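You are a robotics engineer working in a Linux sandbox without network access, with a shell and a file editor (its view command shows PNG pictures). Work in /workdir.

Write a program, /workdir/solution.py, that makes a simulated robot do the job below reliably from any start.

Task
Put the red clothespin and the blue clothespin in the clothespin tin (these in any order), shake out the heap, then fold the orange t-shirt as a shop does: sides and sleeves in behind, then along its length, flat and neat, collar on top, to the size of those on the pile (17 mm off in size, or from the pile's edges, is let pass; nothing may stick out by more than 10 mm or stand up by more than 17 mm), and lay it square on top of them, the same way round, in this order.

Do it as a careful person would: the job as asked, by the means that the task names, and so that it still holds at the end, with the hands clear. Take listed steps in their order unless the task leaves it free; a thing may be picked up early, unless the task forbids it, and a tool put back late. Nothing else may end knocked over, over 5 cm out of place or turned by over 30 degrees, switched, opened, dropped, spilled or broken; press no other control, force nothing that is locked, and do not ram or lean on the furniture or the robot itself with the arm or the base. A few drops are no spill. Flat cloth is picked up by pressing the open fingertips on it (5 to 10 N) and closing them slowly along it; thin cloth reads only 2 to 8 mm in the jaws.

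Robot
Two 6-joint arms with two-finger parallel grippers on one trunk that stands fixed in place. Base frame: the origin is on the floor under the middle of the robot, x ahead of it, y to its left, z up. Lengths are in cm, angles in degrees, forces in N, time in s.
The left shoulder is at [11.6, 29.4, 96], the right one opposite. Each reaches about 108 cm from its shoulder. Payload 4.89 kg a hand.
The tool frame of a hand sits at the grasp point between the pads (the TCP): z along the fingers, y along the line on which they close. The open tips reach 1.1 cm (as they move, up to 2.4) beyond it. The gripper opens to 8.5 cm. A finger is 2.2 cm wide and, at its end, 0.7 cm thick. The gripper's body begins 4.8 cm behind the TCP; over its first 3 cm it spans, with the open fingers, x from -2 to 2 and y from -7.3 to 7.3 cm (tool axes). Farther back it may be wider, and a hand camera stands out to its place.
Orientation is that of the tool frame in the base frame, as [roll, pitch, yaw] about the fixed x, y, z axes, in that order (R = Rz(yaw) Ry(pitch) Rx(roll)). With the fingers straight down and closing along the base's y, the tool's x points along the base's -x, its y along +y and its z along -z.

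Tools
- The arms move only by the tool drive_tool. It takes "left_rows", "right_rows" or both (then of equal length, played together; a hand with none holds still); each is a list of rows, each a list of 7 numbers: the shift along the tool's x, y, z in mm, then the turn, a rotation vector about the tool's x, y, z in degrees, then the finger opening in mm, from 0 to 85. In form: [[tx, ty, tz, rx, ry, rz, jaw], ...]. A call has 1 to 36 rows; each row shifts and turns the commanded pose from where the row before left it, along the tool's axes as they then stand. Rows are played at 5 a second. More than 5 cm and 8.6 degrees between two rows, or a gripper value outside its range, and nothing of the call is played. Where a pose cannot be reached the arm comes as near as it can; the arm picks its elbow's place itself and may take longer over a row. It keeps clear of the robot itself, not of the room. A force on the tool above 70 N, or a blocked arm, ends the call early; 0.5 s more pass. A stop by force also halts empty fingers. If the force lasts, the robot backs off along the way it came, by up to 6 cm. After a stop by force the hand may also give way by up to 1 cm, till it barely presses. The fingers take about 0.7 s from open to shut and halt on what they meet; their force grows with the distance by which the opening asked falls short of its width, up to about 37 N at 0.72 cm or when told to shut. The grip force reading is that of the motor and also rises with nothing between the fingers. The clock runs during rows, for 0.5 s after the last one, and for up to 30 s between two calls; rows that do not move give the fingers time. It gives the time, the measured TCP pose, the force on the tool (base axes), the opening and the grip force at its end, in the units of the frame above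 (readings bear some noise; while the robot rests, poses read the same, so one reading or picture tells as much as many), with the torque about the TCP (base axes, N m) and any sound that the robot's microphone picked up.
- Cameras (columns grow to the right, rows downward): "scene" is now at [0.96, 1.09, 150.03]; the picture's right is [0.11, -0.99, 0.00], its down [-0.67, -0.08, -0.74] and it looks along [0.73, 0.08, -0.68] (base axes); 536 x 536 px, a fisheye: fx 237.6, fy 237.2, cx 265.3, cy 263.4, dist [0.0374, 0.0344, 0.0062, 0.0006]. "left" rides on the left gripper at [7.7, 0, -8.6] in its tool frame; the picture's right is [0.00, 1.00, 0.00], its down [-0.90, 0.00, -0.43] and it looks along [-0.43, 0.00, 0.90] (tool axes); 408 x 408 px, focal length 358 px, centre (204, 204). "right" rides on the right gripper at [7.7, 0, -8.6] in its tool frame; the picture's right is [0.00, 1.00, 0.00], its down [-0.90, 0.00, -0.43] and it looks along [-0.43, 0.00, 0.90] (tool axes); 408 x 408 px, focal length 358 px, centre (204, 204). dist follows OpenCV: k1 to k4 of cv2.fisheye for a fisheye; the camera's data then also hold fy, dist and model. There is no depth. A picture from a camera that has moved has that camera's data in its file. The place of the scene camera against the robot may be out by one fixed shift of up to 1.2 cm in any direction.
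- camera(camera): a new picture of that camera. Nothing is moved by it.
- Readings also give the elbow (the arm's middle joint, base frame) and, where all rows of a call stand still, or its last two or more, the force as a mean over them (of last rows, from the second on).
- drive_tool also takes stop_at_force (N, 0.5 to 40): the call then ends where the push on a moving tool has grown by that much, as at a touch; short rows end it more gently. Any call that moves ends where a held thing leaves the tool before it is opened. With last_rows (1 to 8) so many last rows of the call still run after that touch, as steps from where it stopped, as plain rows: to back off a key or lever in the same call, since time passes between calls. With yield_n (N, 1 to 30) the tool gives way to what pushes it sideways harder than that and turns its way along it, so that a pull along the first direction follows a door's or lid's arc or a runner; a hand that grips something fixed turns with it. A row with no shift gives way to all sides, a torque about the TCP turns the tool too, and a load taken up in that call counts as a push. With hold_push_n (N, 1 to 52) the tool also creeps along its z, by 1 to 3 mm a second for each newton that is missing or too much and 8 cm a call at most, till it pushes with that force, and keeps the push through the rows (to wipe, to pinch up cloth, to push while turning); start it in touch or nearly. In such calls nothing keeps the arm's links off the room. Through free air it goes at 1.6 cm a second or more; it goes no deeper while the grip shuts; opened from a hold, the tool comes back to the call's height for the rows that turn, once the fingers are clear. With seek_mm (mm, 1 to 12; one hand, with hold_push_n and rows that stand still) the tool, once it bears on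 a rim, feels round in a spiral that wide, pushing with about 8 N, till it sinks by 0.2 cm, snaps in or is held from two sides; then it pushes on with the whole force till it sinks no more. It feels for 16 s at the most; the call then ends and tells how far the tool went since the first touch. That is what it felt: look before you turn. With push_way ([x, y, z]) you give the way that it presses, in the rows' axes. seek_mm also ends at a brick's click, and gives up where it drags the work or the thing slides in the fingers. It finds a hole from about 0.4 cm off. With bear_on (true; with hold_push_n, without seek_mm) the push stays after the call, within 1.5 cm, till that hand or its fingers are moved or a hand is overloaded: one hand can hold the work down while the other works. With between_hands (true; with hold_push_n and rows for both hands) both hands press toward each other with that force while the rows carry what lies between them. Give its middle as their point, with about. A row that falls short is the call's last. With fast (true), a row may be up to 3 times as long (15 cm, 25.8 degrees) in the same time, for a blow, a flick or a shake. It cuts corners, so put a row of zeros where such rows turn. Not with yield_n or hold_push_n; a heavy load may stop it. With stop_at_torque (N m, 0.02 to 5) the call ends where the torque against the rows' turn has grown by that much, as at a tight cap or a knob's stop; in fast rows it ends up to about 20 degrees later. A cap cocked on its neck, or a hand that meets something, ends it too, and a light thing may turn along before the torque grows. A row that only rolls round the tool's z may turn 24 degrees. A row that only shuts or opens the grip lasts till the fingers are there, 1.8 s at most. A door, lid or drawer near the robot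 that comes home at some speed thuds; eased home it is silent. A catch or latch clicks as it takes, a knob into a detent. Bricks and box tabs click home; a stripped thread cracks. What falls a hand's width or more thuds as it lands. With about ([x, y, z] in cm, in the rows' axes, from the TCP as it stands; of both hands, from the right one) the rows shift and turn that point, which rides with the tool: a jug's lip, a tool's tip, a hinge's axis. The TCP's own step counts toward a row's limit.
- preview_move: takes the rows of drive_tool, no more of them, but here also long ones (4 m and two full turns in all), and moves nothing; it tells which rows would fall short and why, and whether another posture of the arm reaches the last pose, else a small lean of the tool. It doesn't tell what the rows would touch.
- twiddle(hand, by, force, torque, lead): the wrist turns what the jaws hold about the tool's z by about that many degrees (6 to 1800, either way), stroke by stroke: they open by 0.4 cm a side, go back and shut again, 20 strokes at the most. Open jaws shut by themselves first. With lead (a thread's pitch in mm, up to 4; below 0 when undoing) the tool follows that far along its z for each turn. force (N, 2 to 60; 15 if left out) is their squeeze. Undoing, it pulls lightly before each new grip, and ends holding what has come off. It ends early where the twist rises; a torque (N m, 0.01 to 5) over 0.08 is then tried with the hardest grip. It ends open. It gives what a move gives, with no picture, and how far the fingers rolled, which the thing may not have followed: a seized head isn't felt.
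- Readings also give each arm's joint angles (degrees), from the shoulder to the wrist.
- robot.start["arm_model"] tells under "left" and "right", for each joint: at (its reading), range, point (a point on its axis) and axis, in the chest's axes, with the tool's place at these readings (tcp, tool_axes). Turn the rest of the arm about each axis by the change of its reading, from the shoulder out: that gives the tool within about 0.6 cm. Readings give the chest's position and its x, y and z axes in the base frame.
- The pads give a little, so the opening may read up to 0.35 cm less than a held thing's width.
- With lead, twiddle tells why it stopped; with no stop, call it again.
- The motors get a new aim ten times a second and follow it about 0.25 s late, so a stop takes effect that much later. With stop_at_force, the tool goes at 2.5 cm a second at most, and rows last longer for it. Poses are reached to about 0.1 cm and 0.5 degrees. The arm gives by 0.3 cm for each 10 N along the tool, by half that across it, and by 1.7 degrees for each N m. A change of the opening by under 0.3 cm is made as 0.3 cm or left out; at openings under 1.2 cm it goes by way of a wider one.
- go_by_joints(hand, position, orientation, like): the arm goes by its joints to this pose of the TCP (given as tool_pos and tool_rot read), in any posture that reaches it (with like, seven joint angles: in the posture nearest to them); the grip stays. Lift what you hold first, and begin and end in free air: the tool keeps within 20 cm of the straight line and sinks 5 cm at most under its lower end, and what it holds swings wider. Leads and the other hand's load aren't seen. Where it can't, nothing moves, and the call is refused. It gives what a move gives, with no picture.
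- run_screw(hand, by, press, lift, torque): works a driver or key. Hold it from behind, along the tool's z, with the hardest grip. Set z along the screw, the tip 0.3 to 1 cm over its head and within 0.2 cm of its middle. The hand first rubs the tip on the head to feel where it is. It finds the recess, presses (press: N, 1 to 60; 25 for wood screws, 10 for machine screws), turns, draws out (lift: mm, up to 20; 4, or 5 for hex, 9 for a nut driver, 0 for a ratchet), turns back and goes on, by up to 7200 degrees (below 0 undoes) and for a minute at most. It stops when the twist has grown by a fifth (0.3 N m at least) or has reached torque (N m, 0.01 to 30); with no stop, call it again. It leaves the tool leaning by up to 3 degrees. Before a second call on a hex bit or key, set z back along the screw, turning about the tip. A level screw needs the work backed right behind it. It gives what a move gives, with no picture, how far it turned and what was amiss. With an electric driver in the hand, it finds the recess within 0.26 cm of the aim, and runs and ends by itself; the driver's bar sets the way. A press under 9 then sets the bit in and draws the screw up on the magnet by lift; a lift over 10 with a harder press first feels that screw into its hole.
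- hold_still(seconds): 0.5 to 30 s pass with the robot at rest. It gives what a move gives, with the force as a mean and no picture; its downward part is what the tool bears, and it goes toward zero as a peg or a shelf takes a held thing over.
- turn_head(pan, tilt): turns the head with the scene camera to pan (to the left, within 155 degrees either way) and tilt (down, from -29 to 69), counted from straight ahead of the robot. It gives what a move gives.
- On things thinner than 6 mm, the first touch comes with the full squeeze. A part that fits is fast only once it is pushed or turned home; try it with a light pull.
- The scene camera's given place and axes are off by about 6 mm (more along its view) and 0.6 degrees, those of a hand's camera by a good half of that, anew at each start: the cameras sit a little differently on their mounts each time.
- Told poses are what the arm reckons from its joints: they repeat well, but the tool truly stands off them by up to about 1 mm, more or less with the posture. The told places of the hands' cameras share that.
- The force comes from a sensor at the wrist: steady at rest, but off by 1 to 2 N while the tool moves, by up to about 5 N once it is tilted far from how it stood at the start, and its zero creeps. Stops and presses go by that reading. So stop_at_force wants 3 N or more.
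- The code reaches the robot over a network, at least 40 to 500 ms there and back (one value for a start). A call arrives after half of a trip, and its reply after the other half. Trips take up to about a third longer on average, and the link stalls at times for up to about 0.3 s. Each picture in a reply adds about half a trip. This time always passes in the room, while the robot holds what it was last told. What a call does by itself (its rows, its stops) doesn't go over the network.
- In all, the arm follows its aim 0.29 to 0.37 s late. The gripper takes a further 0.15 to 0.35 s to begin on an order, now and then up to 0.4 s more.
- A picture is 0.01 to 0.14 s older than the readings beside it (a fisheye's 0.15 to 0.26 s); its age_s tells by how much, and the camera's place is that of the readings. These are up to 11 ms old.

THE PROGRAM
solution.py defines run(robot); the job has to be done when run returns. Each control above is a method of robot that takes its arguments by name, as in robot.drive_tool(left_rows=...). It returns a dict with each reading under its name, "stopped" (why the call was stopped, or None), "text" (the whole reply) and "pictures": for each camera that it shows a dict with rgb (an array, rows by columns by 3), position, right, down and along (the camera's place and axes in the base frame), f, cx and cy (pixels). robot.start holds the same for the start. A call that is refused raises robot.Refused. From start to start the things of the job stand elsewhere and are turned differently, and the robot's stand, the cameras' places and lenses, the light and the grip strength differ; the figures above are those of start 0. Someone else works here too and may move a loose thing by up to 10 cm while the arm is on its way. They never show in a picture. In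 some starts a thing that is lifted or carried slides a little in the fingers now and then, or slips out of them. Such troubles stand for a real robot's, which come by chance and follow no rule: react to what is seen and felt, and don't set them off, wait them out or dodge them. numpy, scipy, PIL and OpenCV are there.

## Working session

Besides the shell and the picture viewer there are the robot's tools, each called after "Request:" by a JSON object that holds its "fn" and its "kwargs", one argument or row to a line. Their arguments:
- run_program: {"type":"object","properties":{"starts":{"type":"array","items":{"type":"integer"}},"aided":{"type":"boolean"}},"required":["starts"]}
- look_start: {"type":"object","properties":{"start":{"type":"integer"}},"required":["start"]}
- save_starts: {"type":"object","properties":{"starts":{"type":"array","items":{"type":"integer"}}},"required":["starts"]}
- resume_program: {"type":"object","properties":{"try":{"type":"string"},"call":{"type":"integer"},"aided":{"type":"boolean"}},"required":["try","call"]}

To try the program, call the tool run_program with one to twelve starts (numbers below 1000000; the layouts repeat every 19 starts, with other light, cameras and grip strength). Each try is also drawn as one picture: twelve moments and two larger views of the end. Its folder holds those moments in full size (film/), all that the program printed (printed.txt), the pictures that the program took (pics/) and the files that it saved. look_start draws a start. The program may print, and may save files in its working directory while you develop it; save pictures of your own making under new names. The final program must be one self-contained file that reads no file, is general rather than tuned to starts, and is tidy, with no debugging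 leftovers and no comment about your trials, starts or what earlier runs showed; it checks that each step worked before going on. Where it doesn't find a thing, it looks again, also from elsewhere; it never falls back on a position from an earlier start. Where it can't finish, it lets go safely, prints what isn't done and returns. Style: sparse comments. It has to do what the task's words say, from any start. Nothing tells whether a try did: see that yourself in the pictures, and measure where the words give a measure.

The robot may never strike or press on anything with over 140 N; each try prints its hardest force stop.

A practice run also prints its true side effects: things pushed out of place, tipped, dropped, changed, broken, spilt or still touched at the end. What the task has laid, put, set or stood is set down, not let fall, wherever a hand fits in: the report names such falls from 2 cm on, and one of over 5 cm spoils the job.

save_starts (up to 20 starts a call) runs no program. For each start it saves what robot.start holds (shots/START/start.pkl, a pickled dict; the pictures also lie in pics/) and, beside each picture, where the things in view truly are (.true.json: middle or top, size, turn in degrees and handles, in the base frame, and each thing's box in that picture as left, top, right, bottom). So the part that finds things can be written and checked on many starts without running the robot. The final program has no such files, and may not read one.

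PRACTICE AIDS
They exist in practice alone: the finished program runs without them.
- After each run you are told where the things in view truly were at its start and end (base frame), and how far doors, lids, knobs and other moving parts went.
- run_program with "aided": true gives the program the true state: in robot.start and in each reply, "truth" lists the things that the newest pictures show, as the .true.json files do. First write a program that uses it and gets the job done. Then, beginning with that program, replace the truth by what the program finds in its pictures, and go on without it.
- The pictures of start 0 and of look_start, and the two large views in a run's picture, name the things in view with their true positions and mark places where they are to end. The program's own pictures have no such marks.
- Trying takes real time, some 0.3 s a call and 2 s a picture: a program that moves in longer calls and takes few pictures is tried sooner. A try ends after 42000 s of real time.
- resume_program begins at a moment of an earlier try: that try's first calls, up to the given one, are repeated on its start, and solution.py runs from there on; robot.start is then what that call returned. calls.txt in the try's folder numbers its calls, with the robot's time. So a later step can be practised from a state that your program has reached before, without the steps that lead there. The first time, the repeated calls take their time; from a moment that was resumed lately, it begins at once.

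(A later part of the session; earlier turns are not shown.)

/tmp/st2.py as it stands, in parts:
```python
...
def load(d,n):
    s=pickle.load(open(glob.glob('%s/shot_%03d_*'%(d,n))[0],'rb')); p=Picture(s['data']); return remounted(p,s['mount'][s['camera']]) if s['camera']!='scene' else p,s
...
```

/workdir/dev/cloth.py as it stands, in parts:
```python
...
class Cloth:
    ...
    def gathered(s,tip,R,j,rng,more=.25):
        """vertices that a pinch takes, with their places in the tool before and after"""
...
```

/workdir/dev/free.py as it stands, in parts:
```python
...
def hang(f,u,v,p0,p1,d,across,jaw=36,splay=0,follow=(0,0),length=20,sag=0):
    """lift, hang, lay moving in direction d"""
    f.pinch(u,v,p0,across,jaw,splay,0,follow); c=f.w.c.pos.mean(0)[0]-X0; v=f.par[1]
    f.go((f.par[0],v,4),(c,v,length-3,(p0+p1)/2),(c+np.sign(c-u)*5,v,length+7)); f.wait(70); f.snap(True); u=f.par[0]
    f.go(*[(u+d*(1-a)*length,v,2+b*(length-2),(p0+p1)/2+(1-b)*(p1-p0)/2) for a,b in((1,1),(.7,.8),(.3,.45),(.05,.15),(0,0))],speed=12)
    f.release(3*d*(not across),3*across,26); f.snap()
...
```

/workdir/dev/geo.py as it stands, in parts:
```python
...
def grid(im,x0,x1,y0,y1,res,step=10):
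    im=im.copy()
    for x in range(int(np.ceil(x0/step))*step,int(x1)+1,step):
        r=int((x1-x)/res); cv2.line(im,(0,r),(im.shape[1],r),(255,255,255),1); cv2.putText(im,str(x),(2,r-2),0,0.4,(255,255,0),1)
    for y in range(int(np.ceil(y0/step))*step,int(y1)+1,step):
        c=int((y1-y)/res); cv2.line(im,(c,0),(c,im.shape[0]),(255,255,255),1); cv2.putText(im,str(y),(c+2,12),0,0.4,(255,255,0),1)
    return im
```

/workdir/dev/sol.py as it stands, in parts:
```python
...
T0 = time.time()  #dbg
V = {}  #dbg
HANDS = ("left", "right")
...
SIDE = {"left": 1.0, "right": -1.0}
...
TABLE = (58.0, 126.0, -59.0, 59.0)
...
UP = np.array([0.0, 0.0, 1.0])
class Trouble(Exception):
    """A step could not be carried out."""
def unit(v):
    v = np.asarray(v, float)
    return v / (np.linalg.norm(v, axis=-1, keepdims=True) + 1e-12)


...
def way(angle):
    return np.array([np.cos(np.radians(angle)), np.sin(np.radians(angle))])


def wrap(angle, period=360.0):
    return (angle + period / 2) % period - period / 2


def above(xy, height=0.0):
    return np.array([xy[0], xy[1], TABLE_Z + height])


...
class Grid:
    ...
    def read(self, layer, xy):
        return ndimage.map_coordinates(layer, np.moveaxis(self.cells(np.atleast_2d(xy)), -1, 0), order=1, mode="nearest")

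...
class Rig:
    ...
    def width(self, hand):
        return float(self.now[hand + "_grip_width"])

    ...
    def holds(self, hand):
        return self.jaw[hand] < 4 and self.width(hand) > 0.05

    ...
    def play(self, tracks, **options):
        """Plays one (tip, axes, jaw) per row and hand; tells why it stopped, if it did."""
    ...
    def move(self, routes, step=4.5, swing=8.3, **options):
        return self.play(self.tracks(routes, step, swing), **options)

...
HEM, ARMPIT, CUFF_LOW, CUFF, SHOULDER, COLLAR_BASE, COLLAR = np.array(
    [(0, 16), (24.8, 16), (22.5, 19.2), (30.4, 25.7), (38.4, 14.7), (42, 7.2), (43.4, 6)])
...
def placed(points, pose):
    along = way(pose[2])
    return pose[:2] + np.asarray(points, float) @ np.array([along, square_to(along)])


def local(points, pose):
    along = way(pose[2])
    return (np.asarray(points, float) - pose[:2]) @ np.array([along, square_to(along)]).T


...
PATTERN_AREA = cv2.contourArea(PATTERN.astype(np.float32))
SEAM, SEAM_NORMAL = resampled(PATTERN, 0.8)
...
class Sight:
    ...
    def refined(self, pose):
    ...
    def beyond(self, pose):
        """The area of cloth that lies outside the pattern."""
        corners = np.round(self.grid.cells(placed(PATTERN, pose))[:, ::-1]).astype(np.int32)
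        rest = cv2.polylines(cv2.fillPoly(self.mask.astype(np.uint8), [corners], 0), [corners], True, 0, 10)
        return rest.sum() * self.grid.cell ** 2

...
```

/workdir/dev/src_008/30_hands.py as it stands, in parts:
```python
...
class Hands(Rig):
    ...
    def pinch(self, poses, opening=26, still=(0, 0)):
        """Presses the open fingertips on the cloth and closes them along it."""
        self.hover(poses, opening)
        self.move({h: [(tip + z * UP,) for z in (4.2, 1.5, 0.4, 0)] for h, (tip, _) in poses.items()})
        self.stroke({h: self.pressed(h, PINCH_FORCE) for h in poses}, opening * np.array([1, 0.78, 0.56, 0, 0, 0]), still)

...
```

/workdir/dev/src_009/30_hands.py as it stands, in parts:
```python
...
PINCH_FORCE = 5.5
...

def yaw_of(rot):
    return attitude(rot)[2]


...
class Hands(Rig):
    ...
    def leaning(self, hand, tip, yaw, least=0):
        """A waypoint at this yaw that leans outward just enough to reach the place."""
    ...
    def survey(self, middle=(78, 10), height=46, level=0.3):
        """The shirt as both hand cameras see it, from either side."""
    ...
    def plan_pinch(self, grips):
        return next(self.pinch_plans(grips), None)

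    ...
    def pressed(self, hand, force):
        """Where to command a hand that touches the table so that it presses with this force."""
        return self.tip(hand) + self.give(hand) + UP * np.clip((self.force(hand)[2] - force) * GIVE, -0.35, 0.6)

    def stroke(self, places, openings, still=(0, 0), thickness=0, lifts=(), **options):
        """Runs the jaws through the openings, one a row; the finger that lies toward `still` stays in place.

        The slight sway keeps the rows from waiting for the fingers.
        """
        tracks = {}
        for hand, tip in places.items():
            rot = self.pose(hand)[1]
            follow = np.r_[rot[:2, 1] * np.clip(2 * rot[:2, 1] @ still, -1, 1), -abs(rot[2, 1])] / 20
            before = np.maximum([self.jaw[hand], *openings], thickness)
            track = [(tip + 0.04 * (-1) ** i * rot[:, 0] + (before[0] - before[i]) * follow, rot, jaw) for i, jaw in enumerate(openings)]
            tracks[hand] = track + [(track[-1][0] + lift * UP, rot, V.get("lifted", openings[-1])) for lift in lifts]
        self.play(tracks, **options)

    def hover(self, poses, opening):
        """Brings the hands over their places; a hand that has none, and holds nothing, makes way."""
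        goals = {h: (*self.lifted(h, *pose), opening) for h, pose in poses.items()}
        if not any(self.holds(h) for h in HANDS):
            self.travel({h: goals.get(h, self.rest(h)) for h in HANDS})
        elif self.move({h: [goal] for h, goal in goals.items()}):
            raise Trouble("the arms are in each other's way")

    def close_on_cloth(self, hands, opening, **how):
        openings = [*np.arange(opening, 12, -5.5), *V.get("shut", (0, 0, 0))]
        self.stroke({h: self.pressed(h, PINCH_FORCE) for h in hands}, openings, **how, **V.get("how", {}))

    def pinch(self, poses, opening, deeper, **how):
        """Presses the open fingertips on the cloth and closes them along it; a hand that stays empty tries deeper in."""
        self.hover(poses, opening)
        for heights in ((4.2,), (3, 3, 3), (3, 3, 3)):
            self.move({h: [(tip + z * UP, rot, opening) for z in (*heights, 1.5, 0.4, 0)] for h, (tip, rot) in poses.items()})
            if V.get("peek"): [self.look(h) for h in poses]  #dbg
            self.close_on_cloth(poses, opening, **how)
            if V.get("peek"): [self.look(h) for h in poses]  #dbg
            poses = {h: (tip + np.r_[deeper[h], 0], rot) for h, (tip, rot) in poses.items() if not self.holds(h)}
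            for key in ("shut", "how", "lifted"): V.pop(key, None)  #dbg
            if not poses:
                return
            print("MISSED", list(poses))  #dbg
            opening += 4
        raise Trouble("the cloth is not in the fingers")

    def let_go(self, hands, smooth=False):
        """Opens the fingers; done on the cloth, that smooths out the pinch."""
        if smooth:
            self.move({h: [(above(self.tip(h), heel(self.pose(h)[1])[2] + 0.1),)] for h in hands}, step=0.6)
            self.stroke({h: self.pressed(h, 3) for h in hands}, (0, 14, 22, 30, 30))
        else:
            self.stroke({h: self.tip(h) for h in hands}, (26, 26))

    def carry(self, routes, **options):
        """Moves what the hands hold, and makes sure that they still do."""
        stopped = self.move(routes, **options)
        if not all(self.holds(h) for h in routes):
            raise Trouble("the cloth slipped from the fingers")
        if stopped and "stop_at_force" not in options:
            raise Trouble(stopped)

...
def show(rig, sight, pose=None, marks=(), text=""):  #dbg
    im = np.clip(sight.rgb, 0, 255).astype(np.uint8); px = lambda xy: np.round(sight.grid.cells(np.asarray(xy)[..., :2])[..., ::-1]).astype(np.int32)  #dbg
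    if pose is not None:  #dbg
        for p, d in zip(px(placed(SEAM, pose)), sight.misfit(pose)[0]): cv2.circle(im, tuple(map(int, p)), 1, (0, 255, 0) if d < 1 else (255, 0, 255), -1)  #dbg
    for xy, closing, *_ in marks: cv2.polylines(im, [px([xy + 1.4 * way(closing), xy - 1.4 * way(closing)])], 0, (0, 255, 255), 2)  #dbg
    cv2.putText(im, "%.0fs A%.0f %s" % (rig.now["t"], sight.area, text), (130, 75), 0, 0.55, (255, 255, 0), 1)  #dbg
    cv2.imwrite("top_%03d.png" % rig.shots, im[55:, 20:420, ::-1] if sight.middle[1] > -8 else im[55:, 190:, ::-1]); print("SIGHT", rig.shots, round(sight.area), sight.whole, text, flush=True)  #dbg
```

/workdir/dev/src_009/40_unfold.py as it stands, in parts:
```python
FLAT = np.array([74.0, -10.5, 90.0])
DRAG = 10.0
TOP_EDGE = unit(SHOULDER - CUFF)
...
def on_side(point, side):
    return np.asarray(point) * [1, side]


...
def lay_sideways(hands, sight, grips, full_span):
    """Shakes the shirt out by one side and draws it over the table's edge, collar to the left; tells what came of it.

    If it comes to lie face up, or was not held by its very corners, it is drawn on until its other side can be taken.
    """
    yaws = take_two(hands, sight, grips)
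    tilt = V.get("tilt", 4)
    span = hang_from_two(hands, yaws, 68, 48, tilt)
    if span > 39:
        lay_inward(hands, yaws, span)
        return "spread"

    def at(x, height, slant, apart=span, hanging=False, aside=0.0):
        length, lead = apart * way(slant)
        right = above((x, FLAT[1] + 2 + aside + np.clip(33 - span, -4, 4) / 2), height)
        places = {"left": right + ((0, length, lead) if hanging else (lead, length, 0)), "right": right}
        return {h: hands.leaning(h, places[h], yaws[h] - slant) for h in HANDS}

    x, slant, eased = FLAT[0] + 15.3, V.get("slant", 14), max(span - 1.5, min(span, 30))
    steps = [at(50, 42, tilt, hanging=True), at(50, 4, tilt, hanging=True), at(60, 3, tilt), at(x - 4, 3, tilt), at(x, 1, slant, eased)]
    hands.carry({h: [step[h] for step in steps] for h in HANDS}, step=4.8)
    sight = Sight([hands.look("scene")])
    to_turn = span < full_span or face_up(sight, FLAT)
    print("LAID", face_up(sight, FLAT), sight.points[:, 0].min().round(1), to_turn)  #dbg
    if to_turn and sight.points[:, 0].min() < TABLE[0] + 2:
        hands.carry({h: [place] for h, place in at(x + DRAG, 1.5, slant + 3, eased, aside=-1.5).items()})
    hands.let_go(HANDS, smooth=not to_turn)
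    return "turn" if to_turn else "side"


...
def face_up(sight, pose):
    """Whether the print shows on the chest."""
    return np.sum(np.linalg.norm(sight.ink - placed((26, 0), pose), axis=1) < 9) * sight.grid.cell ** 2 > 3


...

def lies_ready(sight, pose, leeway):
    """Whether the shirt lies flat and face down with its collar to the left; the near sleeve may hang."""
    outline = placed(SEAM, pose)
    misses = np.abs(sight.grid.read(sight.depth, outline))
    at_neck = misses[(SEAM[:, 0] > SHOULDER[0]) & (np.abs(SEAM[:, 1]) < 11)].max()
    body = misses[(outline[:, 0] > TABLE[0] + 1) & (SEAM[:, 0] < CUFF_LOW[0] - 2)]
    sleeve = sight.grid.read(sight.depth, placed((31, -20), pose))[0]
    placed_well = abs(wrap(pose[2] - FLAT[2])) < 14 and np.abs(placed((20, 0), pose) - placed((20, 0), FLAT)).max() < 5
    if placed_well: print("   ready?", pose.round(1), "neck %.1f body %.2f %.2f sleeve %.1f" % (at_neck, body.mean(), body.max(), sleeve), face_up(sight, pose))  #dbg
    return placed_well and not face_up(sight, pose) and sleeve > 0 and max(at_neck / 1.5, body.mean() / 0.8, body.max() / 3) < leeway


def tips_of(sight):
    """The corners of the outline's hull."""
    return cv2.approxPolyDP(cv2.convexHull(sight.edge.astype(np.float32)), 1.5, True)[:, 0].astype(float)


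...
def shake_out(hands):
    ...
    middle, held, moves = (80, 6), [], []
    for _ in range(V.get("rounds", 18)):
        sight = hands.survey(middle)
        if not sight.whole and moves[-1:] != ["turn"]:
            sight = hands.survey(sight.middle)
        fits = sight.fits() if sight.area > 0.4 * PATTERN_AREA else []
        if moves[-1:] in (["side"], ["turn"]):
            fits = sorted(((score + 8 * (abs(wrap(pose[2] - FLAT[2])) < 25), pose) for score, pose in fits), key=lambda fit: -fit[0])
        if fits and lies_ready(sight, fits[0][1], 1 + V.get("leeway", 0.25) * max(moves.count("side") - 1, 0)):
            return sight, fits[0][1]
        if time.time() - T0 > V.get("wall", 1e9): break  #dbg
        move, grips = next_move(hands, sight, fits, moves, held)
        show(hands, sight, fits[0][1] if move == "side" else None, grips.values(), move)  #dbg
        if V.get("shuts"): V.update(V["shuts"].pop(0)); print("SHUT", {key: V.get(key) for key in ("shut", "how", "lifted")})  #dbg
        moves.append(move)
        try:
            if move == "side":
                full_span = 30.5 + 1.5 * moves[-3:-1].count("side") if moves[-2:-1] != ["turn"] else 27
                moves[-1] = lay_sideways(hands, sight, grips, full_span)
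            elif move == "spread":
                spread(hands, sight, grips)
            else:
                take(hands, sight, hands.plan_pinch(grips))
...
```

```bash
cd /workdir; for k in 7 8 9 12 13 14 15 16 17; do grep -A5 "^SHUT" runs/009_start$k/log.txt | awk '/^SHUT/{printf "\n%s ", $0; n=0; next} /^\[/{n++; if(n>=3) printf "%s %s w%s ", $1, $2, $(NF-1)}'; done | sort | cut -c1-200; echo; grep -A9 "SIGHT.*spread" runs/009_start8/log.txt | head -24 | cut -c1-150; ls shots shots/0 shots/0/pics
```

```text
SHUT {'shut': (0.3, 0.3, 0.3), 'how': None, 'lifted': None} [117.8|286] drive4 w2.64 [126.7|594] drive8 w0.4 [130.4|692] drive13 w0.36 
SHUT {'shut': (0.3, 0.3, 0.3), 'how': None, 'lifted': None} [127.7|818] drive4 w2.6 [130.7|896] drive8 w0.29 [134.0|956] drive13 w0.29 
SHUT {'shut': (0.3, 0.3, 0.3), 'how': None, 'lifted': None} [154.8|875] drive4 w2.63 [163.5|1069] drive8 w0.32 [167.1|1145] drive13 w0.32 
SHUT {'shut': (1, 1, 1), 'how': None, 'lifted': 0} [145.1|882] drive4 w2.6 [148.9|970] drive8 w0.15 [152.5|1033] drive14 w0.15 
SHUT {'shut': (1, 1, 1), 'how': None, 'lifted': 0} [180.6|458] drive4 w2.73 [189.3|751] drive8 w0.23 [192.8|842] drive12 w0.23 
SHUT {'shut': (2, 2, 2), 'how': None, 'lifted': None} [121.5|313] drive4 w2.64 [125.0|454] drive8 w0.61 [128.2|553] drive12 w0.61 
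SHUT {'shut': (2, 2, 2), 'how': None, 'lifted': None} [122.3|688] drive4 w2.6 [125.4|752] drive8 w0.36 [128.9|846] drive13 w0.36 
SHUT {'shut': (2, 2, 2), 'how': None, 'lifted': None} [214.0|1078] drive4 w2.6 [217.3|1157] drive8 w0.61 [220.9|1244] drive13 w0.57 
SHUT {'shut': (2, 2, 2), 'how': None, 'lifted': None} [96.9|245] drive4 w2.66 [101.1|381] drive8 w0.3 [104.3|458] drive12 w0.3 
SHUT {'shut': (7, 3.5, 3.5, 0, 0), 'how': None, 'lifted': None} [110.2|262] drive4 w2.67 [119.0|579] drive10 w0.56 [122.4|677] drive12 w0.53 
SHUT {'shut': (7, 3.5, 3.5, 0, 0), 'how': None, 'lifted': None} [122.0|696] drive4 w2.66 [125.8|795] drive10 w0.33 [129.9|897] drive13 w0.3 
SHUT {'shut': (7, 3.5, 3.5, 0, 0), 'how': None, 'lifted': None} [133.6|881] drive4 w2.6 [137.2|966] drive10 w0.36 [140.7|1031] drive13 w0.36 
SHUT {'shut': (9, 4, 4), 'how': None, 'lifted': 0} [126.5|325] drive4 w2.63 [130.8|471] drive8 w0.4 [134.3|570] drive13 w0.4 
SHUT {'shut': (9, 4, 4), 'how': None, 'lifted': 0} [152.5|988] drive4 w2.64 [156.3|1063] drive8 w0.32 [160.0|1140] drive13 w0.32 
SHUT {'shut': (9, 4, 4), 'how': None, 'lifted': 0} [96.5|239] drive4 w2.68 [100.5|358] drive8 w0.24 [103.9|439] drive13 w0.24 
SHUT {'shut': None, 'how': {'fast': True}, 'lifted': None} [103.8|261] drive4 w2.6 [112.0|565] drive8 w0.36 [115.4|646] drive13 w0.36 
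SHUT {'shut': None, 'how': {'fast': True}, 'lifted': None} [144.4|1025] drive4 w2.61 [152.6|1252] drive8 w0.33 [156.2|1353] drive13 w0.33 
SHUT {'shut': None, 'how': {'fast': True}, 'lifted': None} [98.8|244] drive4 w2.6 [103.5|401] drive8 w0.4 [106.7|502] drive12 w0.36 

SIGHT 28 429 True spread
[151.3|1159]   drive9  left [68.36, 47.39, 82.0] [180.0, -0.1, 96.4] F [0.0, 0.2, 0.5] w 2.6 0.0
[151.3|1159]   drive9  right [70.2, 4.98, 82.04] [-179.8, -0.2, -97.3] F [-0.2, -0.5, 0.3] w 2.6 0.1
[152.8|1188]   drive4  left [68.35, 47.37, 74.49] [-179.9, 0.0, 96.9] F [-1.9, -0.1, 13.1] w 2.68 1.1
[152.8|1188]   drive4  right [70.03, 5.0, 74.2] [-180.0, 0.3, -97.3] F [-0.8, -0.6, 4.9] w 2.6 0.1
[156.7|1323]   drive8  left [68.36, 47.36, 78.73] [-179.7, 0.3, 96.8] F [-0.1, -0.2, -0.4] w 0.44 18.7
[156.7|1323]   drive8  right [70.05, 5.06, 78.45] [-180.0, 0.2, -97.3] F [-0.3, -0.2, -0.2] w 0.4 29.4
[160.9|1462]   drive12  left [95.94, 28.06, 109.98] [150.7, 6.3, 93.0] F [-0.1, 0.8, -0.9] w 0.44 17.7
[160.9|1462]   drive12  right [95.93, -14.19, 110.02] [-147.9, 14.8, -95.3] F [0.9, -1.6, -1.0] w 0.36 29.5
[163.1|1542]   drive14 {'stop_at_force': 3} left [95.97, 31.06, 109.88] [150.7, 6.4, 92.9] F [0.3, -0.5, -0.7] w 0.44 17.8
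--
SIGHT 33 1014 True spread
[226.2|2607]   drive10  left [84.59, 25.27, 82.03] [-179.8, 0.0, 84.6] F [0.1, 0.6, 0.4] w 2.56 0.0
[226.2|2607]   drive10  right [71.1, -4.25, 81.95] [179.9, 0.0, -127.5] F [0.0, -0.4, 0.6] w 2.64 0.1
[227.7|2620]   drive4  left [84.6, 25.38, 74.25] [-180.0, 0.0, 85.0] F [-0.8, 0.6, 6.1] w 2.56 0.5
[227.7|2620]   drive4  right [71.27, -4.21, 74.34] [-179.9, 0.0, -128.0] F [-1.3, -0.9, 6.7] w 2.64 0.3
[231.5|2695]   drive8  left [84.53, 25.34, 78.48] [179.8, 0.1, 85.0] F [-0.2, 0.1, -0.1] w 0.25 30.0
[231.5|2695]   drive8  right [71.18, -4.21, 78.49] [-179.9, -0.2, -127.8] F [0.2, -0.2, 0.1] w 0.0 23.9
MISSED ['right']
[233.4|2724]   drive6  right [72.25, -3.01, 74.31] [-179.9, 0.0, -127.8] F [-1.3, -0.6, 6.4] w 3.0 0.2
[242.2|2924]   drive9  right [72.18, -3.06, 78.57] [-179.9, 0.2, -127.9] F [0.4, 0.2, -0.5] w 0.21 30.0
shots:
0
1
10
11
12
13
14
15
16
17
18
19
2
3
4
5
6
7
8
9

shots/0:
pics
start.pkl

shots/0/pics:
000_left.json
000_left.png
000_left.true.json
000_right.json
000_right.png
000_right.true.json
000_scene.json
000_scene.png
000_scene.true.json
```

```bash
cd /workdir; python3 - <<'EOF'
import json,glob,numpy as np,pickle
for k in range(19):
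    T={}
    for f in glob.glob('shots/%d/pics/*.true.json'%k):
        d=json.load(open(f)); d=d.get('things',d) if isinstance(d,dict) else d
        for t in d: T[t['name']]=t
    b=T.get('laundry board') or T.get('folded blue t-shirt'); t=T.get('clothespin tin')
    if not b or not t: print(k,list(T)); continue
    a=np.radians(b['yaw']+90); e=b['centre'][1]+12*abs(np.cos(a))+14*abs(np.sin(a)); t=t['centre']
    print(k,'tin',t[:2],'edge',round(t[1]-5.5,1),'board',b['centre'][:2],b['yaw']+90,'edge',round(e,1),'gap',round(t[1]-5.5-e,1), [ (n,T[n].get('centre',[0,0])[:2]) for n in T if not any(w in n for w in ('shirt','clothespin','board'))])
EOF
grep -m1 TIN runs/00[5-9]*/log.txt | cut -c1-70
```

```text
0 ['red clothespin', 'clothespin tin inside', 'blue clothespin', 'orange t-shirt']
1 ['red clothespin', 'blue clothespin', 'orange t-shirt']
2 ['red clothespin', 'blue clothespin', 'orange t-shirt', 'folded blue t-shirt', 'folded yellow t-shirt', 'laundry board']
3 ['red clothespin', 'clothespin tin inside', 'blue clothespin', 'orange t-shirt']
4 ['red clothespin', 'blue clothespin', 'orange t-shirt']
5 ['red clothespin', 'blue clothespin', 'orange t-shirt']
6 tin [87.0, 43.4] edge 37.9 board [87.2, -29.9] 7.0 edge -16.3 gap 54.2 []
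7 ['red clothespin', 'clothespin tin inside', 'blue clothespin', 'orange t-shirt', 'clothespin tin']
8 ['red clothespin', 'clothespin tin inside', 'blue clothespin', 'orange t-shirt', 'clothespin tin']
9 ['red clothespin', 'blue clothespin', 'orange t-shirt']
10 ['red clothespin', 'clothespin tin inside', 'blue clothespin', 'orange t-shirt']
11 ['red clothespin', 'blue clothespin', 'orange t-shirt']
12 ['red clothespin', 'clothespin tin inside', 'blue clothespin', 'orange t-shirt', 'clothespin tin']
13 ['red clothespin', 'clothespin tin inside', 'blue clothespin', 'orange t-shirt']
14 ['red clothespin', 'clothespin tin inside', 'blue clothespin', 'orange t-shirt', 'clothespin tin']
15 ['red clothespin', 'clothespin tin inside', 'blue clothespin', 'orange t-shirt', 'clothespin tin']
16 ['red clothespin', 'clothespin tin inside', 'blue clothespin', 'orange t-shirt', 'clothespin tin']
17 ['red clothespin', 'clothespin tin inside', 'blue clothespin', 'orange t-shirt']
18 ['red clothespin', 'blue clothespin', 'orange t-shirt']
runs/009_start10/log.txt:TIN [87.08 45.67] {}
runs/009_start11/log.txt:TIN [89.58 39.53] {}
runs/009_start12/log.txt:TIN [88.68 45.15] {}
runs/009_start13/log.txt:TIN [89.35 44.2 ] {}
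runs/009_start14/log.txt:TIN [88.55 42.47] {}
runs/009_start15/log.txt:TIN [90.92 40.35] {}
runs/009_start16/log.txt:TIN [85.08 43.55] {}
runs/009_start17/log.txt:TIN [90.4  44.48] {}
runs/009_start18/log.txt:TIN [83.85 43.68] {}
runs/009_start7/log.txt:TIN [84.12 43.95] {}
runs/009_start8/log.txt:TIN [90.92 42.75] {}
runs/009_start9/log.txt:TIN [88.28 44.35] {}
```

```bash
cd /workdir; python3 - <<'EOF'
import json,glob,numpy as np,pickle
for k in range(19):
    T={}; T0={}
    for f in glob.glob('shots/%d/pics/*.true.json'%k):
        d=json.load(open(f)); d=d.get('things',d) if isinstance(d,dict) else d
        for t in d: T0[t['name']]=t
    for f in sorted(glob.glob('runs/*_start%d/shot*.pkl'%k))[:60]:
        for n,t in (pickle.load(open(f,'rb')).get('truth') or {}).items(): T.setdefault(n,t)
    b=T.get('laundry board') or T.get('folded blue t-shirt'); t=T.get('clothespin tin') or T0.get('clothespin tin')
    if not b or not t: print(k,b and b['centre'],t and t['centre']); continue
    a=np.radians(b['yaw']+90); e=b['centre'][1]+12*abs(np.cos(a))+14*abs(np.sin(a)); t=t['centre']
    print(k,'tin',t[:2],T0.get('clothespin tin inside',{}).get('top'),'edge',round(t[1]-5.5,1),'board',b['centre'][:2],b['yaw']+90,'edge',round(e,1),'gap',round(t[1]-5.5-e,1))
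EOF
```

```text
Traceback (most recent call last):
  File "<stdin>", line 8, in <module>
AttributeError: 'list' object has no attribute 'items'
```

```bash
cd /workdir; python3 - <<'EOF'
import json,glob,numpy as np,pickle
for k in range(19):
    T={}; T0={}
    for f in glob.glob('shots/%d/pics/*.true.json'%k):
        d=json.load(open(f)); d=d.get('things',d) if isinstance(d,dict) else d
        for t in d: T0[t['name']]=t
    for f in sorted(glob.glob('runs/*_start%d/shot*.pkl'%k)):
        tr=pickle.load(open(f,'rb')).get('truth') or {}
        for t in (tr.values() if isinstance(tr,dict) else tr):
            if isinstance(t,dict): T.setdefault(t['name'],t)
    b=T.get('laundry board') or T.get('folded blue t-shirt'); t=T.get('clothespin tin') or T0.get('clothespin tin')
    if not b or not t: print(k,b and b['centre'],t and t['centre']); continue
    a=np.radians(b['yaw']+90); e=b['centre'][1]+12*abs(np.cos(a))+14*abs(np.sin(a)); t=t['centre']
    print(k,'tin',t[:2],T0.get('clothespin tin inside',{}).get('top'),'edge',round(t[1]-5.5,1),'board',b['centre'][:2],b['yaw']+90,'edge',round(e,1),'gap',round(t[1]-5.5-e,1))
EOF
```

```text
0 tin [86.6, 44.8] [86.6, 44.8, 74.4] edge 39.3 board [83.1, -34.3] -17.0 edge -18.7 gap 58.0
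1 tin [89.9, 41.4] None edge 35.9 board [77.8, -34.9] 17.0 edge -19.3 gap 55.2
2 tin [90.8, 41.2] None edge 35.7 board [75.7, -34.4] 2.0 edge -21.9 gap 57.6
3 tin [85.7, 40.6] [85.7, 40.6, 74.4] edge 35.1 board [86.3, -36.4] -12.0 edge -21.8 gap 56.9
4 tin [90.6, 43.7] None edge 38.2 board [84.3, -39.2] 0.0 edge -27.2 gap 65.4
5 tin [89.1, 46.4] None edge 40.9 board [86.8, -38.7] -3.0 edge -26.0 gap 66.9
6 tin [87.0, 43.4] [87.0, 43.4, 74.4] edge 37.9 board [86.9, -29.6] 6.0 edge -16.2 gap 54.1
7 tin [84.1, 44.1] [84.1, 44.1, 74.4] edge 38.6 board [89.1, -34.4] 27.0 edge -17.4 gap 56.0
8 tin [90.9, 43.0] [90.9, 43.0, 74.4] edge 37.5 board [83.0, -37.1] -18.0 edge -21.4 gap 58.9
9 tin [88.4, 44.3] None edge 38.8 board [79.4, -41.6] -14.0 edge -26.6 gap 65.4
10 tin [87.2, 45.6] [87.2, 45.6, 74.4] edge 40.1 board [78.2, -29.6] 11.0 edge -15.1 gap 55.2
11 tin [89.6, 39.4] None edge 33.9 board [76.4, -39.6] -2.0 edge -27.1 gap 61.0
12 tin [88.5, 45.2] [88.5, 45.2, 74.4] edge 39.7 board [80.0, -37.1] -20.0 edge -21.0 gap 60.7
13 tin [89.2, 44.1] [89.2, 44.1, 74.4] edge 38.6 board [85.8, -36.3] 9.0 edge -22.3 gap 60.9
14 tin [88.5, 42.5] [88.5, 42.5, 74.4] edge 37.0 board [78.4, -41.2] 19.0 edge -25.3 gap 62.3
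15 tin [90.9, 40.2] [90.9, 40.2, 74.4] edge 34.7 board [86.5, -34.6] 8.0 edge -20.8 gap 55.5
16 tin [85.2, 43.5] [85.2, 43.5, 74.4] edge 38.0 board [76.9, -39.3] -5.0 edge -26.1 gap 64.1
17 tin [90.3, 44.7] [90.3, 44.7, 74.4] edge 39.2 board [76.0, -41.5] -6.0 edge -28.1 gap 67.3
18 tin [83.9, 43.6] None edge 38.1 board [78.7, -31.3] -1.0 edge -19.1 gap 57.2
```

```bash
cd /workdir; for k in 8 13 14 17; do echo == $k; grep -E "ready\?|corner (left|right)|DRAWN|HEAD|FAR EDGE|STRIP|hem (l|r)|PACKET|anew|PILE" runs/009_start$k/log.txt | cut -c1-150; done; for k in 7 8 9 12 13 14 15 16 17; do echo -n "$k: "; grep -E "^SIGHT.*side|^SPAN|^LAID|CROSSED" runs/009_start$k/log.txt | awk '/^SIGHT/{s=$2; c=""} /CROSSED/{c="X"} /^SPAN/{sp=$2} /^LAID/{printf "%s%s:%.1f,%s,%s  ", s, c, sp, $2, $4}'; echo; done
```

```text
== 8
PILE [ 83.12 -37.47] -16.5 22.0 18.2 {'name': 'folded blue t-shirt', 'centre': [83.1, -37.5, 77.9], 'size': [18.9, 22.9, 2.1], 'yaw': -107.0, 'tilt': 
   ready? [ 76.9 -10.6  93.8] neck 1.2 body 0.84 2.45 sleeve 3.0 False
   corner left [ 30.4 -25. ]
   corner right [ -0.1 -13.8]
DRAWN [0.7 1.2 2.9] [-0.6 -0.9  0.2]
HEAD SAID [ 85.4 -11.2  93.9]
FAR EDGE off [-0.4, 0.6] [ 85.9 -11.6  94.7]
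   corner left [31.3 25.8]
   corner right [ 0.3 13.4]
STRIP [ 86.1 -12.1  96.3] 43.14186752260366 17.99935718318673 [array([0.064, 6.886]), array([-0.064, -6.69 ])]
   hem left 0.3 -4.7
   hem right 0.3 4.9
PACKET [ 84.5  11.6 101.6] [ 8.3 -8.4]
PILE [ 83.09 -37.5 ] -16.6 22.0 18.2 {'name': 'folded blue t-shirt', 'centre': [83.1, -37.5, 77.9], 'size': [18.9, 22.9, 2.1], 'yaw': -107.0, 'tilt': 
PILE [ 82.3  -17.25] -14.6 22.0 18.2 {'name': 'folded blue t-shirt', 'centre': [82.3, -17.3, 77.9], 'size': [18.9, 22.9, 2.1], 'yaw': -105.0, 'tilt': 
== 13
PILE [ 86.1  -36.41] 12.3 22.0 18.2 {'name': 'folded blue t-shirt', 'centre': [86.2, -36.6, 77.9], 'size': [18.9, 22.9, 2.1], 'yaw': -79.0, 'tilt': 0,
Taking hold anew: the cloth slipped from the fingers
   ready? [ 79.1 -12.6  94.2] neck 1.3 body 0.68 3.61 sleeve 1.3 False
   corner left [ 32.6 -22.4]
   corner right [  1.  -12.4]
DRAWN [ 0.7  0.6 -0.5] [ 2.4 -0.2  0.9]
HEAD SAID [ 88.6 -12.5  95.1]
FAR EDGE off [-0.4, 3.0] [ 88.2 -13.3  90.4]
   corner left [32.2 25.7]
   corner right [-0.1 14.8]
STRIP [ 89.1 -13.9  95.7] 43.281556385888635 17.487885810782615 [array([0.022, 7.966]), array([-0.027, -7.101])]
   hem left 0.3 -5.8
   hem right 0.6 5.2
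Beginning the t-shirt anew: the fold is out of reach
   ready? [ 80.3 -14.2  94.9] neck 10.6 body 6.90 17.67 sleeve -3.1 False
   ready? [ 76.7 -11.4  96.2] neck 1.3 body 1.13 3.35 sleeve 4.1 False
== 14
PILE [ 78.66 -41.29] 22.0 21.9 18.1 {'name': 'folded blue t-shirt', 'centre': [78.7, -41.4, 77.9], 'size': [18.9, 22.9, 2.1], 'yaw': -70.0, 'tilt': 0,
   ready? [ 78.  -10.4  89.4] neck 0.9 body 0.73 3.27 sleeve 1.1 False
   ready? [ 77.5 -12.3  93.2] neck 1.2 body 0.83 2.67 sleeve 0.7 False
   corner left [ 32.8 -21.5]
   corner right [ -0.1 -13.1]
DRAWN [-3.2  0.3 -6.2] [ 1.8  1.2 -2.3]
HEAD SAID [ 87.4 -11.   90.9]
FAR EDGE off [-1.7, 1.2] [ 86.4 -11.8  86.7]
   corner left [31.6 25.9]
   corner right [ 1.1 14.2]
STRIP [ 88.4 -12.6  91.9] 43.36326975344195 16.768104350109965 [array([0.043, 6.699]), array([-0.05 , -6.378])]
   hem left 0.3 -5.0
   hem right 0.1 4.7
Beginning the t-shirt anew: the fold is out of reach
   ready? [ 79.3 -12.6  91.4] neck 11.6 body 7.55 18.66 sleeve -3.0 False
   ready? [ 74.3 -10.8  88.8] neck 4.4 body 0.49 1.41 sleeve 2.9 False
== 17
PILE [ 76.08 -41.79] -2.7 22.1 18.2 {'name': 'folded blue t-shirt', 'centre': [76.3, -41.8, 77.9], 'size': [18.9, 22.9, 2.1], 'yaw': -94.0, 'tilt': 0,
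   ready? [75.5 -9.5 85. ] neck 1.1 body 0.36 1.22 sleeve 0.8 False
   corner left [ 32.6 -21.5]
   corner right [  0.5 -14.7]
DRAWN [1.2 0.7 1.2] [-0.4  0.7 -7.6]
HEAD SAID [ 81.3 -10.3  85. ]
FAR EDGE off [0.5, 4.1] [81.2 -9.9 77.3]
Beginning the t-shirt anew: the first side lies askew
   ready? [ 77.5 -11.5  90.6] neck 0.8 body 0.27 0.86 sleeve 1.5 False
   corner left [ 30.9 -21.6]
   corner right [  0.2 -14.9]
DRAWN [1.4 0.8 1.3] [ 0.   1.7 -8.6]
HEAD SAID [ 84.3 -11.7  90.6]
FAR EDGE off [0.6, 5.9] [ 84.2 -10.2  80.8]
7: 30X:32.6,False,False  33:33.3,True,True  36:34.4,False,False  39:34.7,True,True  42:33.5,False,False  45:34.0,True,True  50:33.7,True,True  53:33.0,False,False  
8: 30X:33.4,False,False  35:33.5,False,False  
9: 30X:28.6,False,True  33:34.7,True,True  36:30.3,False,False  39:35.2,True,True  42:32.7,False,False  45:35.2,True,True  50:33.7,True,True  53:31.5,False,False  
12: 46X:32.0,False,False  55:24.5,False,True  58X:29.4,False,False  
13: 38:31.3,True,True  41:31.8,False,False  70:34.9,False,False  
14: 30X:29.9,False,True  33:33.9,True,True  36:34.3,False,False  39:32.5,False,False  74:32.9,False,False  
15: 36X:38.0,False,False  45:33.2,False,False  48:32.5,False,False  51:33.3,False,True  54:32.0,True,True  57:33.4,False,False  
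16: 38:32.1,True,True  41:33.6,False,False  44:29.4,False,True  47:34.5,True,True  
17: 30X:34.2,True,True  33:34.4,False,False  44:34.4,True,True  47:33.8,False,False  
```

```bash
cd /workdir/dev; cat /tmp/fr.py; cat e7.py; python3 - <<'EOF'
p='src/30_hands.py'; s=open(p).read()
s=s.replace('''def yaw_of(rot):''','''def underside(rot, opening):
    """How far the lowest edge of the open fingertips lies under their middle."""
    return 1.1 * abs(rot[2, 0]) + abs(rot[2, 1]) * (opening / 20 + 0.7)


def yaw_of(rot):''')
s=s.replace('rot, V.get("lifted", openings[-1])) for lift','rot, openings[-1]) for lift').replace('thickness=0, lifts=(), **options):','thickness=0, lifts=()):').replace('''for lift in lifts]
        self.play(tracks, **options)''','''for lift in lifts]
        self.play(tracks)''')
s=s.replace('*V.get("shut", (0, 0, 0))]','0, 0, 0]').replace(', **how, **V.get("how", {}))',', **how)').replace('''            for key in ("shut", "how", "lifted"): V.pop(key, None)  #dbg
''','')
s=s.replace('''    def pinch(self, poses, opening, deeper, **how):
        """Presses the open fingertips on the cloth and closes them along it; a hand that stays empty tries deeper in."""''','''    def pinch(self, poses, opening, deeper, least=0.05, **how):
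        """Presses the open fingertips on the cloth and closes them along it; a hand that gets too little tries deeper in."""''')
s=s.replace('''for h, (tip, rot) in poses.items() if not self.holds(h)}''','''for h, (tip, rot) in poses.items() if self.width(h) <= least}''')
s=s.replace('''            opening += 4
        raise Trouble("the cloth is not in the fingers")
''','''            opening += 4
        if not all(self.holds(h) for h in poses):
            raise Trouble("the cloth is not in the fingers")
''')
a=s.index('    def let_go('); b=s.index('    def carry(')
s=s[:a]+'''    def let_go(self, hands):
        self.stroke({h: self.tip(h) for h in hands}, (26, 26))

    def brush_off(self, outward):
        """Lets go just over the table and leaves along it, which brushes out what the fingers had gathered."""
        routes = {}
        for hand in HANDS:
            tip, rot = self.pose(hand)
            last = self.leaning(hand, above(tip[:2] + 6 * outward, 4), yaw_of(rot))[1]
            level = max(underside(rot, 26), underside(last, 26)) + V.get("brush", 0.45)
            routes[hand] = [(above(tip[:2] + run * outward, level), rot, 26) for run in (0.1, 0.2, 0.3, 0.5)]
            routes[hand] += [(above(tip[:2] + run * outward, level + rise), last) for run, rise in ((5.5, 0), (6, 3))]
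        self.move(routes, step=1.6)

    def rub(self, poses, opening, shifts):
        """Presses the open fingertips on the cloth and slides them, and the cloth under them."""
        self.hover(poses, opening)
        self.move({h: [(tip + z * UP, rot) for z in (4.2, 1.5, 0.4, 0)] for h, (tip, rot) in poses.items()})
        starts = {h: self.pressed(h, V.get("rub", PINCH_FORCE - 1) if shifts[h].any() else PINCH_FORCE + 2) for h in poses}
        ends = {h: starts[h] + np.r_[shifts[h], 0] for h in poses}
        self.move({h: [(starts[h],), (ends[h],), (ends[h] + 2.4 * UP,)] for h in poses}, step=1.2)

'''+s[b:]
open(p,'w').write(s)

p='src/40_unfold.py'; s=open(p).read()
s=s.replace('DRAG = 10.0','DRAG = 12.5').replace('''x, slant, eased = FLAT[0] + 15.3, V.get("slant", 14), max(span - 1.5, min(span, 30))''','''x, slant, eased = FLAT[0] + 12.6, V.get("slant", 14), max(span - 1.5, min(span, 30))''')
s=s.replace('''    hands.let_go(HANDS, smooth=not to_turn)
    return "turn" if to_turn else "side"
''','''    if to_turn:
        hands.let_go(HANDS)
        return "turn"
    hands.brush_off(way(-20))
    return "side"
''')
a=s.index('def lies_ready('); b=s.index('def tips_of(')
s=s[:a]+'''def lies_in_place(sight, pose):
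    """Whether the shirt lies open and face down with its collar to the left; the near sleeve may hang."""
    off = placed((20, 0), pose) - placed((20, 0), FLAT)
    print("   place?", pose.round(1), off.round(1), round(sight.area / PATTERN_AREA, 2), sight.beyond(pose), face_up(sight, pose))  #dbg
    return (abs(wrap(pose[2] - FLAT[2])) < 16 and np.abs(off - (1, 0)).max() < 5.5 and not face_up(sight, pose)
            and sight.area > 0.72 * PATTERN_AREA and sight.beyond(pose) < 70)


def lies_flat(sight, pose, leeway):
    outline = placed(SEAM, pose)
    misses = np.abs(sight.grid.read(sight.depth, outline))
    at_neck = misses[(SEAM[:, 0] > SHOULDER[0]) & (np.abs(SEAM[:, 1]) < 11)].max()
    body = misses[(outline[:, 0] > TABLE[0] + 1) & (SEAM[:, 0] < CUFF_LOW[0] - 2)]
    sleeve = sight.grid.read(sight.depth, placed((31, -19.5), pose))[0]
    print("   flat?", pose.round(1), "neck %.1f body %.2f %.2f sleeve %.1f" % (at_neck, body.mean(), body.max(), sleeve), leeway)  #dbg
    return sleeve > 0 and max(at_neck / 1.8, body.mean() / 0.9, body.max() / 3.5) < leeway


def hem_lack(sight, pose, side):
    """How far a corner of the hem falls short of its place, in the pose's axes."""
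    along, across = on_side(local(sight.edge, pose), side).T
    hem = along[(np.abs(across - 9) < 2.5) & (along < 16)]
    if not len(hem):
        return np.zeros(2)
    flank = across[(np.abs(along - np.median(hem) - 5) < 2.5) & (across > 6)]
    on_table = min(HEM[1], pose[0] - TABLE[0] + 0.3) if side > 0 else HEM[1]
    return np.array([-max(np.median(hem), 0), side * np.clip(on_table - np.median(flank), 0, 3.5)])


def smooth_out(hands, sight, pose):
    """Holds the shoulder down and strokes the hem's corners out to their places, as long as that helps."""
    worth = {1: 10.0, -1: 10.0}
    for _ in range(5):
        lacks = {side: hem_lack(sight, pose, side) for side in worth}
        sizes = {side: np.linalg.norm(lack) for side, lack in lacks.items() if V.get("lack", 1.2) < np.linalg.norm(lack) < worth[side]}
        print("   lacks", pose.round(1), {side: lack.round(1).tolist() for side, lack in lacks.items()})  #dbg
        if not sizes:
            break
        side = max(sizes, key=sizes.get)
        lack, worth[side] = lacks[side], 0.75 * sizes[side]
        spots = {"left": np.array([34, 6 * side]), "right": on_side((2.2, 10), side) - lack}
        grips = {h: (np.maximum(placed(spots[h], pose), (TABLE[0] + 4.5, TABLE[2])), pose[2] + 90, -90 * SIDE[h]) for h in HANDS}
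        poses = hands.plan_pinch(grips)
        show(hands, sight, pose, grips.values(), "smooth")  #dbg
        if poses:
            pull = lack + V.get("overpull", 1.2) * unit(spots["right"] - spots["left"])
            hands.rub(poses, 55, {"left": np.zeros(2), "right": placed(pull, pose * [0, 0, 1])})
            sight = hands.survey()
            pose = sight.refined(pose)
    return sight, pose


'''+s[b:]
s=s.replace('''        if fits and lies_ready(sight, fits[0][1], 1 + V.get("leeway", 0.25) * max(moves.count("side") - 1, 0)):
            return sight, fits[0][1]
''','''        if moves[-1:] == ["side"] and fits and lies_in_place(sight, fits[0][1]):
            sight, pose = smooth_out(hands, sight, fits[0][1])
            if lies_flat(sight, pose, min(0.75 + 0.25 * moves.count("side"), 2)):
                return sight, pose
            fits = sight.fits()
''')
s=s.replace('''        if V.get("shuts"): V.update(V["shuts"].pop(0)); print("SHUT", {key: V.get(key) for key in ("shut", "how", "lifted")})  #dbg
''','')
open(p,'w').write(s)
EOF
```

```text
# reach of the three folds over shirt poses
import sys,pickle,time; sys.path.insert(0,'/workdir/dev')
from sol import *
from multiprocessing import Pool
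class R: start=pickle.load(open('/workdir/shots/0/start.pkl','rb'))
h=Hands(R)
def one(c):
    pose=np.array(c,float); out=[]; marks=np.array([0,40.]); widths=np.array([14.7,17.7]); t=time.time()
    for side in(-1,1):
        drag=max(STRIP_X-placed((30,0),pose)[0],0) if side<0 else 0
        a,b=placed(np.c_[marks,side*widths/2],pose); inward=-side*square_to(unit(b-a))
        grips={k:(placed(on_side(p,side),pose),heading(inward),-90*SIDE[k]) for k,p in(('left',CUFF+(-.5,-2.1)),('right',HEM+(1.5,-1.4)))}
        try: p=plan_fold(h,grips,lambda p:fold_route(h,p,{k:-drag*inward for k in HANDS},a-drag*inward,inward,2,.8,10)); out.append([round(np.linalg.norm(lean_of(r))) for _,r in p.values()])
        except Trouble: out.append('FAIL')
        pose[:2]-=drag*inward
    inward=way(pose[2]); grips={k:(placed((.9,s*5.8),pose),pose[2],90*s-90,2.) for k,s in zip(HANDS,(-1,1))}
    try: p=plan_fold(h,grips,lambda p:fold_route(h,p,{k:0 for k in HANDS},placed((21.2,0),pose),inward,3,1.6,15)); out.append([(round(yaw_of(r)),round(lean_of(r)[0])) for _,r in p.values()])
    except Trouble: out.append('FAIL')
    return c,pose.round(1).tolist(),out,round(time.time()-t)
for r in Pool(2).map(one,[(x+20*np.sin(np.radians(a-90)),y,a) for x in(71,78) for y in(-13,-8) for a in(82,90,96,103)]): print(*r)
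import os
exec(open('/workdir/dev/e6.py').read())
def experiment(robot, k):
    V.update(dict(limit=4.0, rounds=1, after=after)); V.update(VARIANTS[k % 12]); V.update(eval(os.environ.get('VV','{}')))
    if k % 2: globals()['EDGE_LIMIT'] = 0.1; globals()['PATIENCE'] = 150
    else: globals()['PATIENCE'] = 50
    whole_job(robot)
    return RESULT, robot.pile
```

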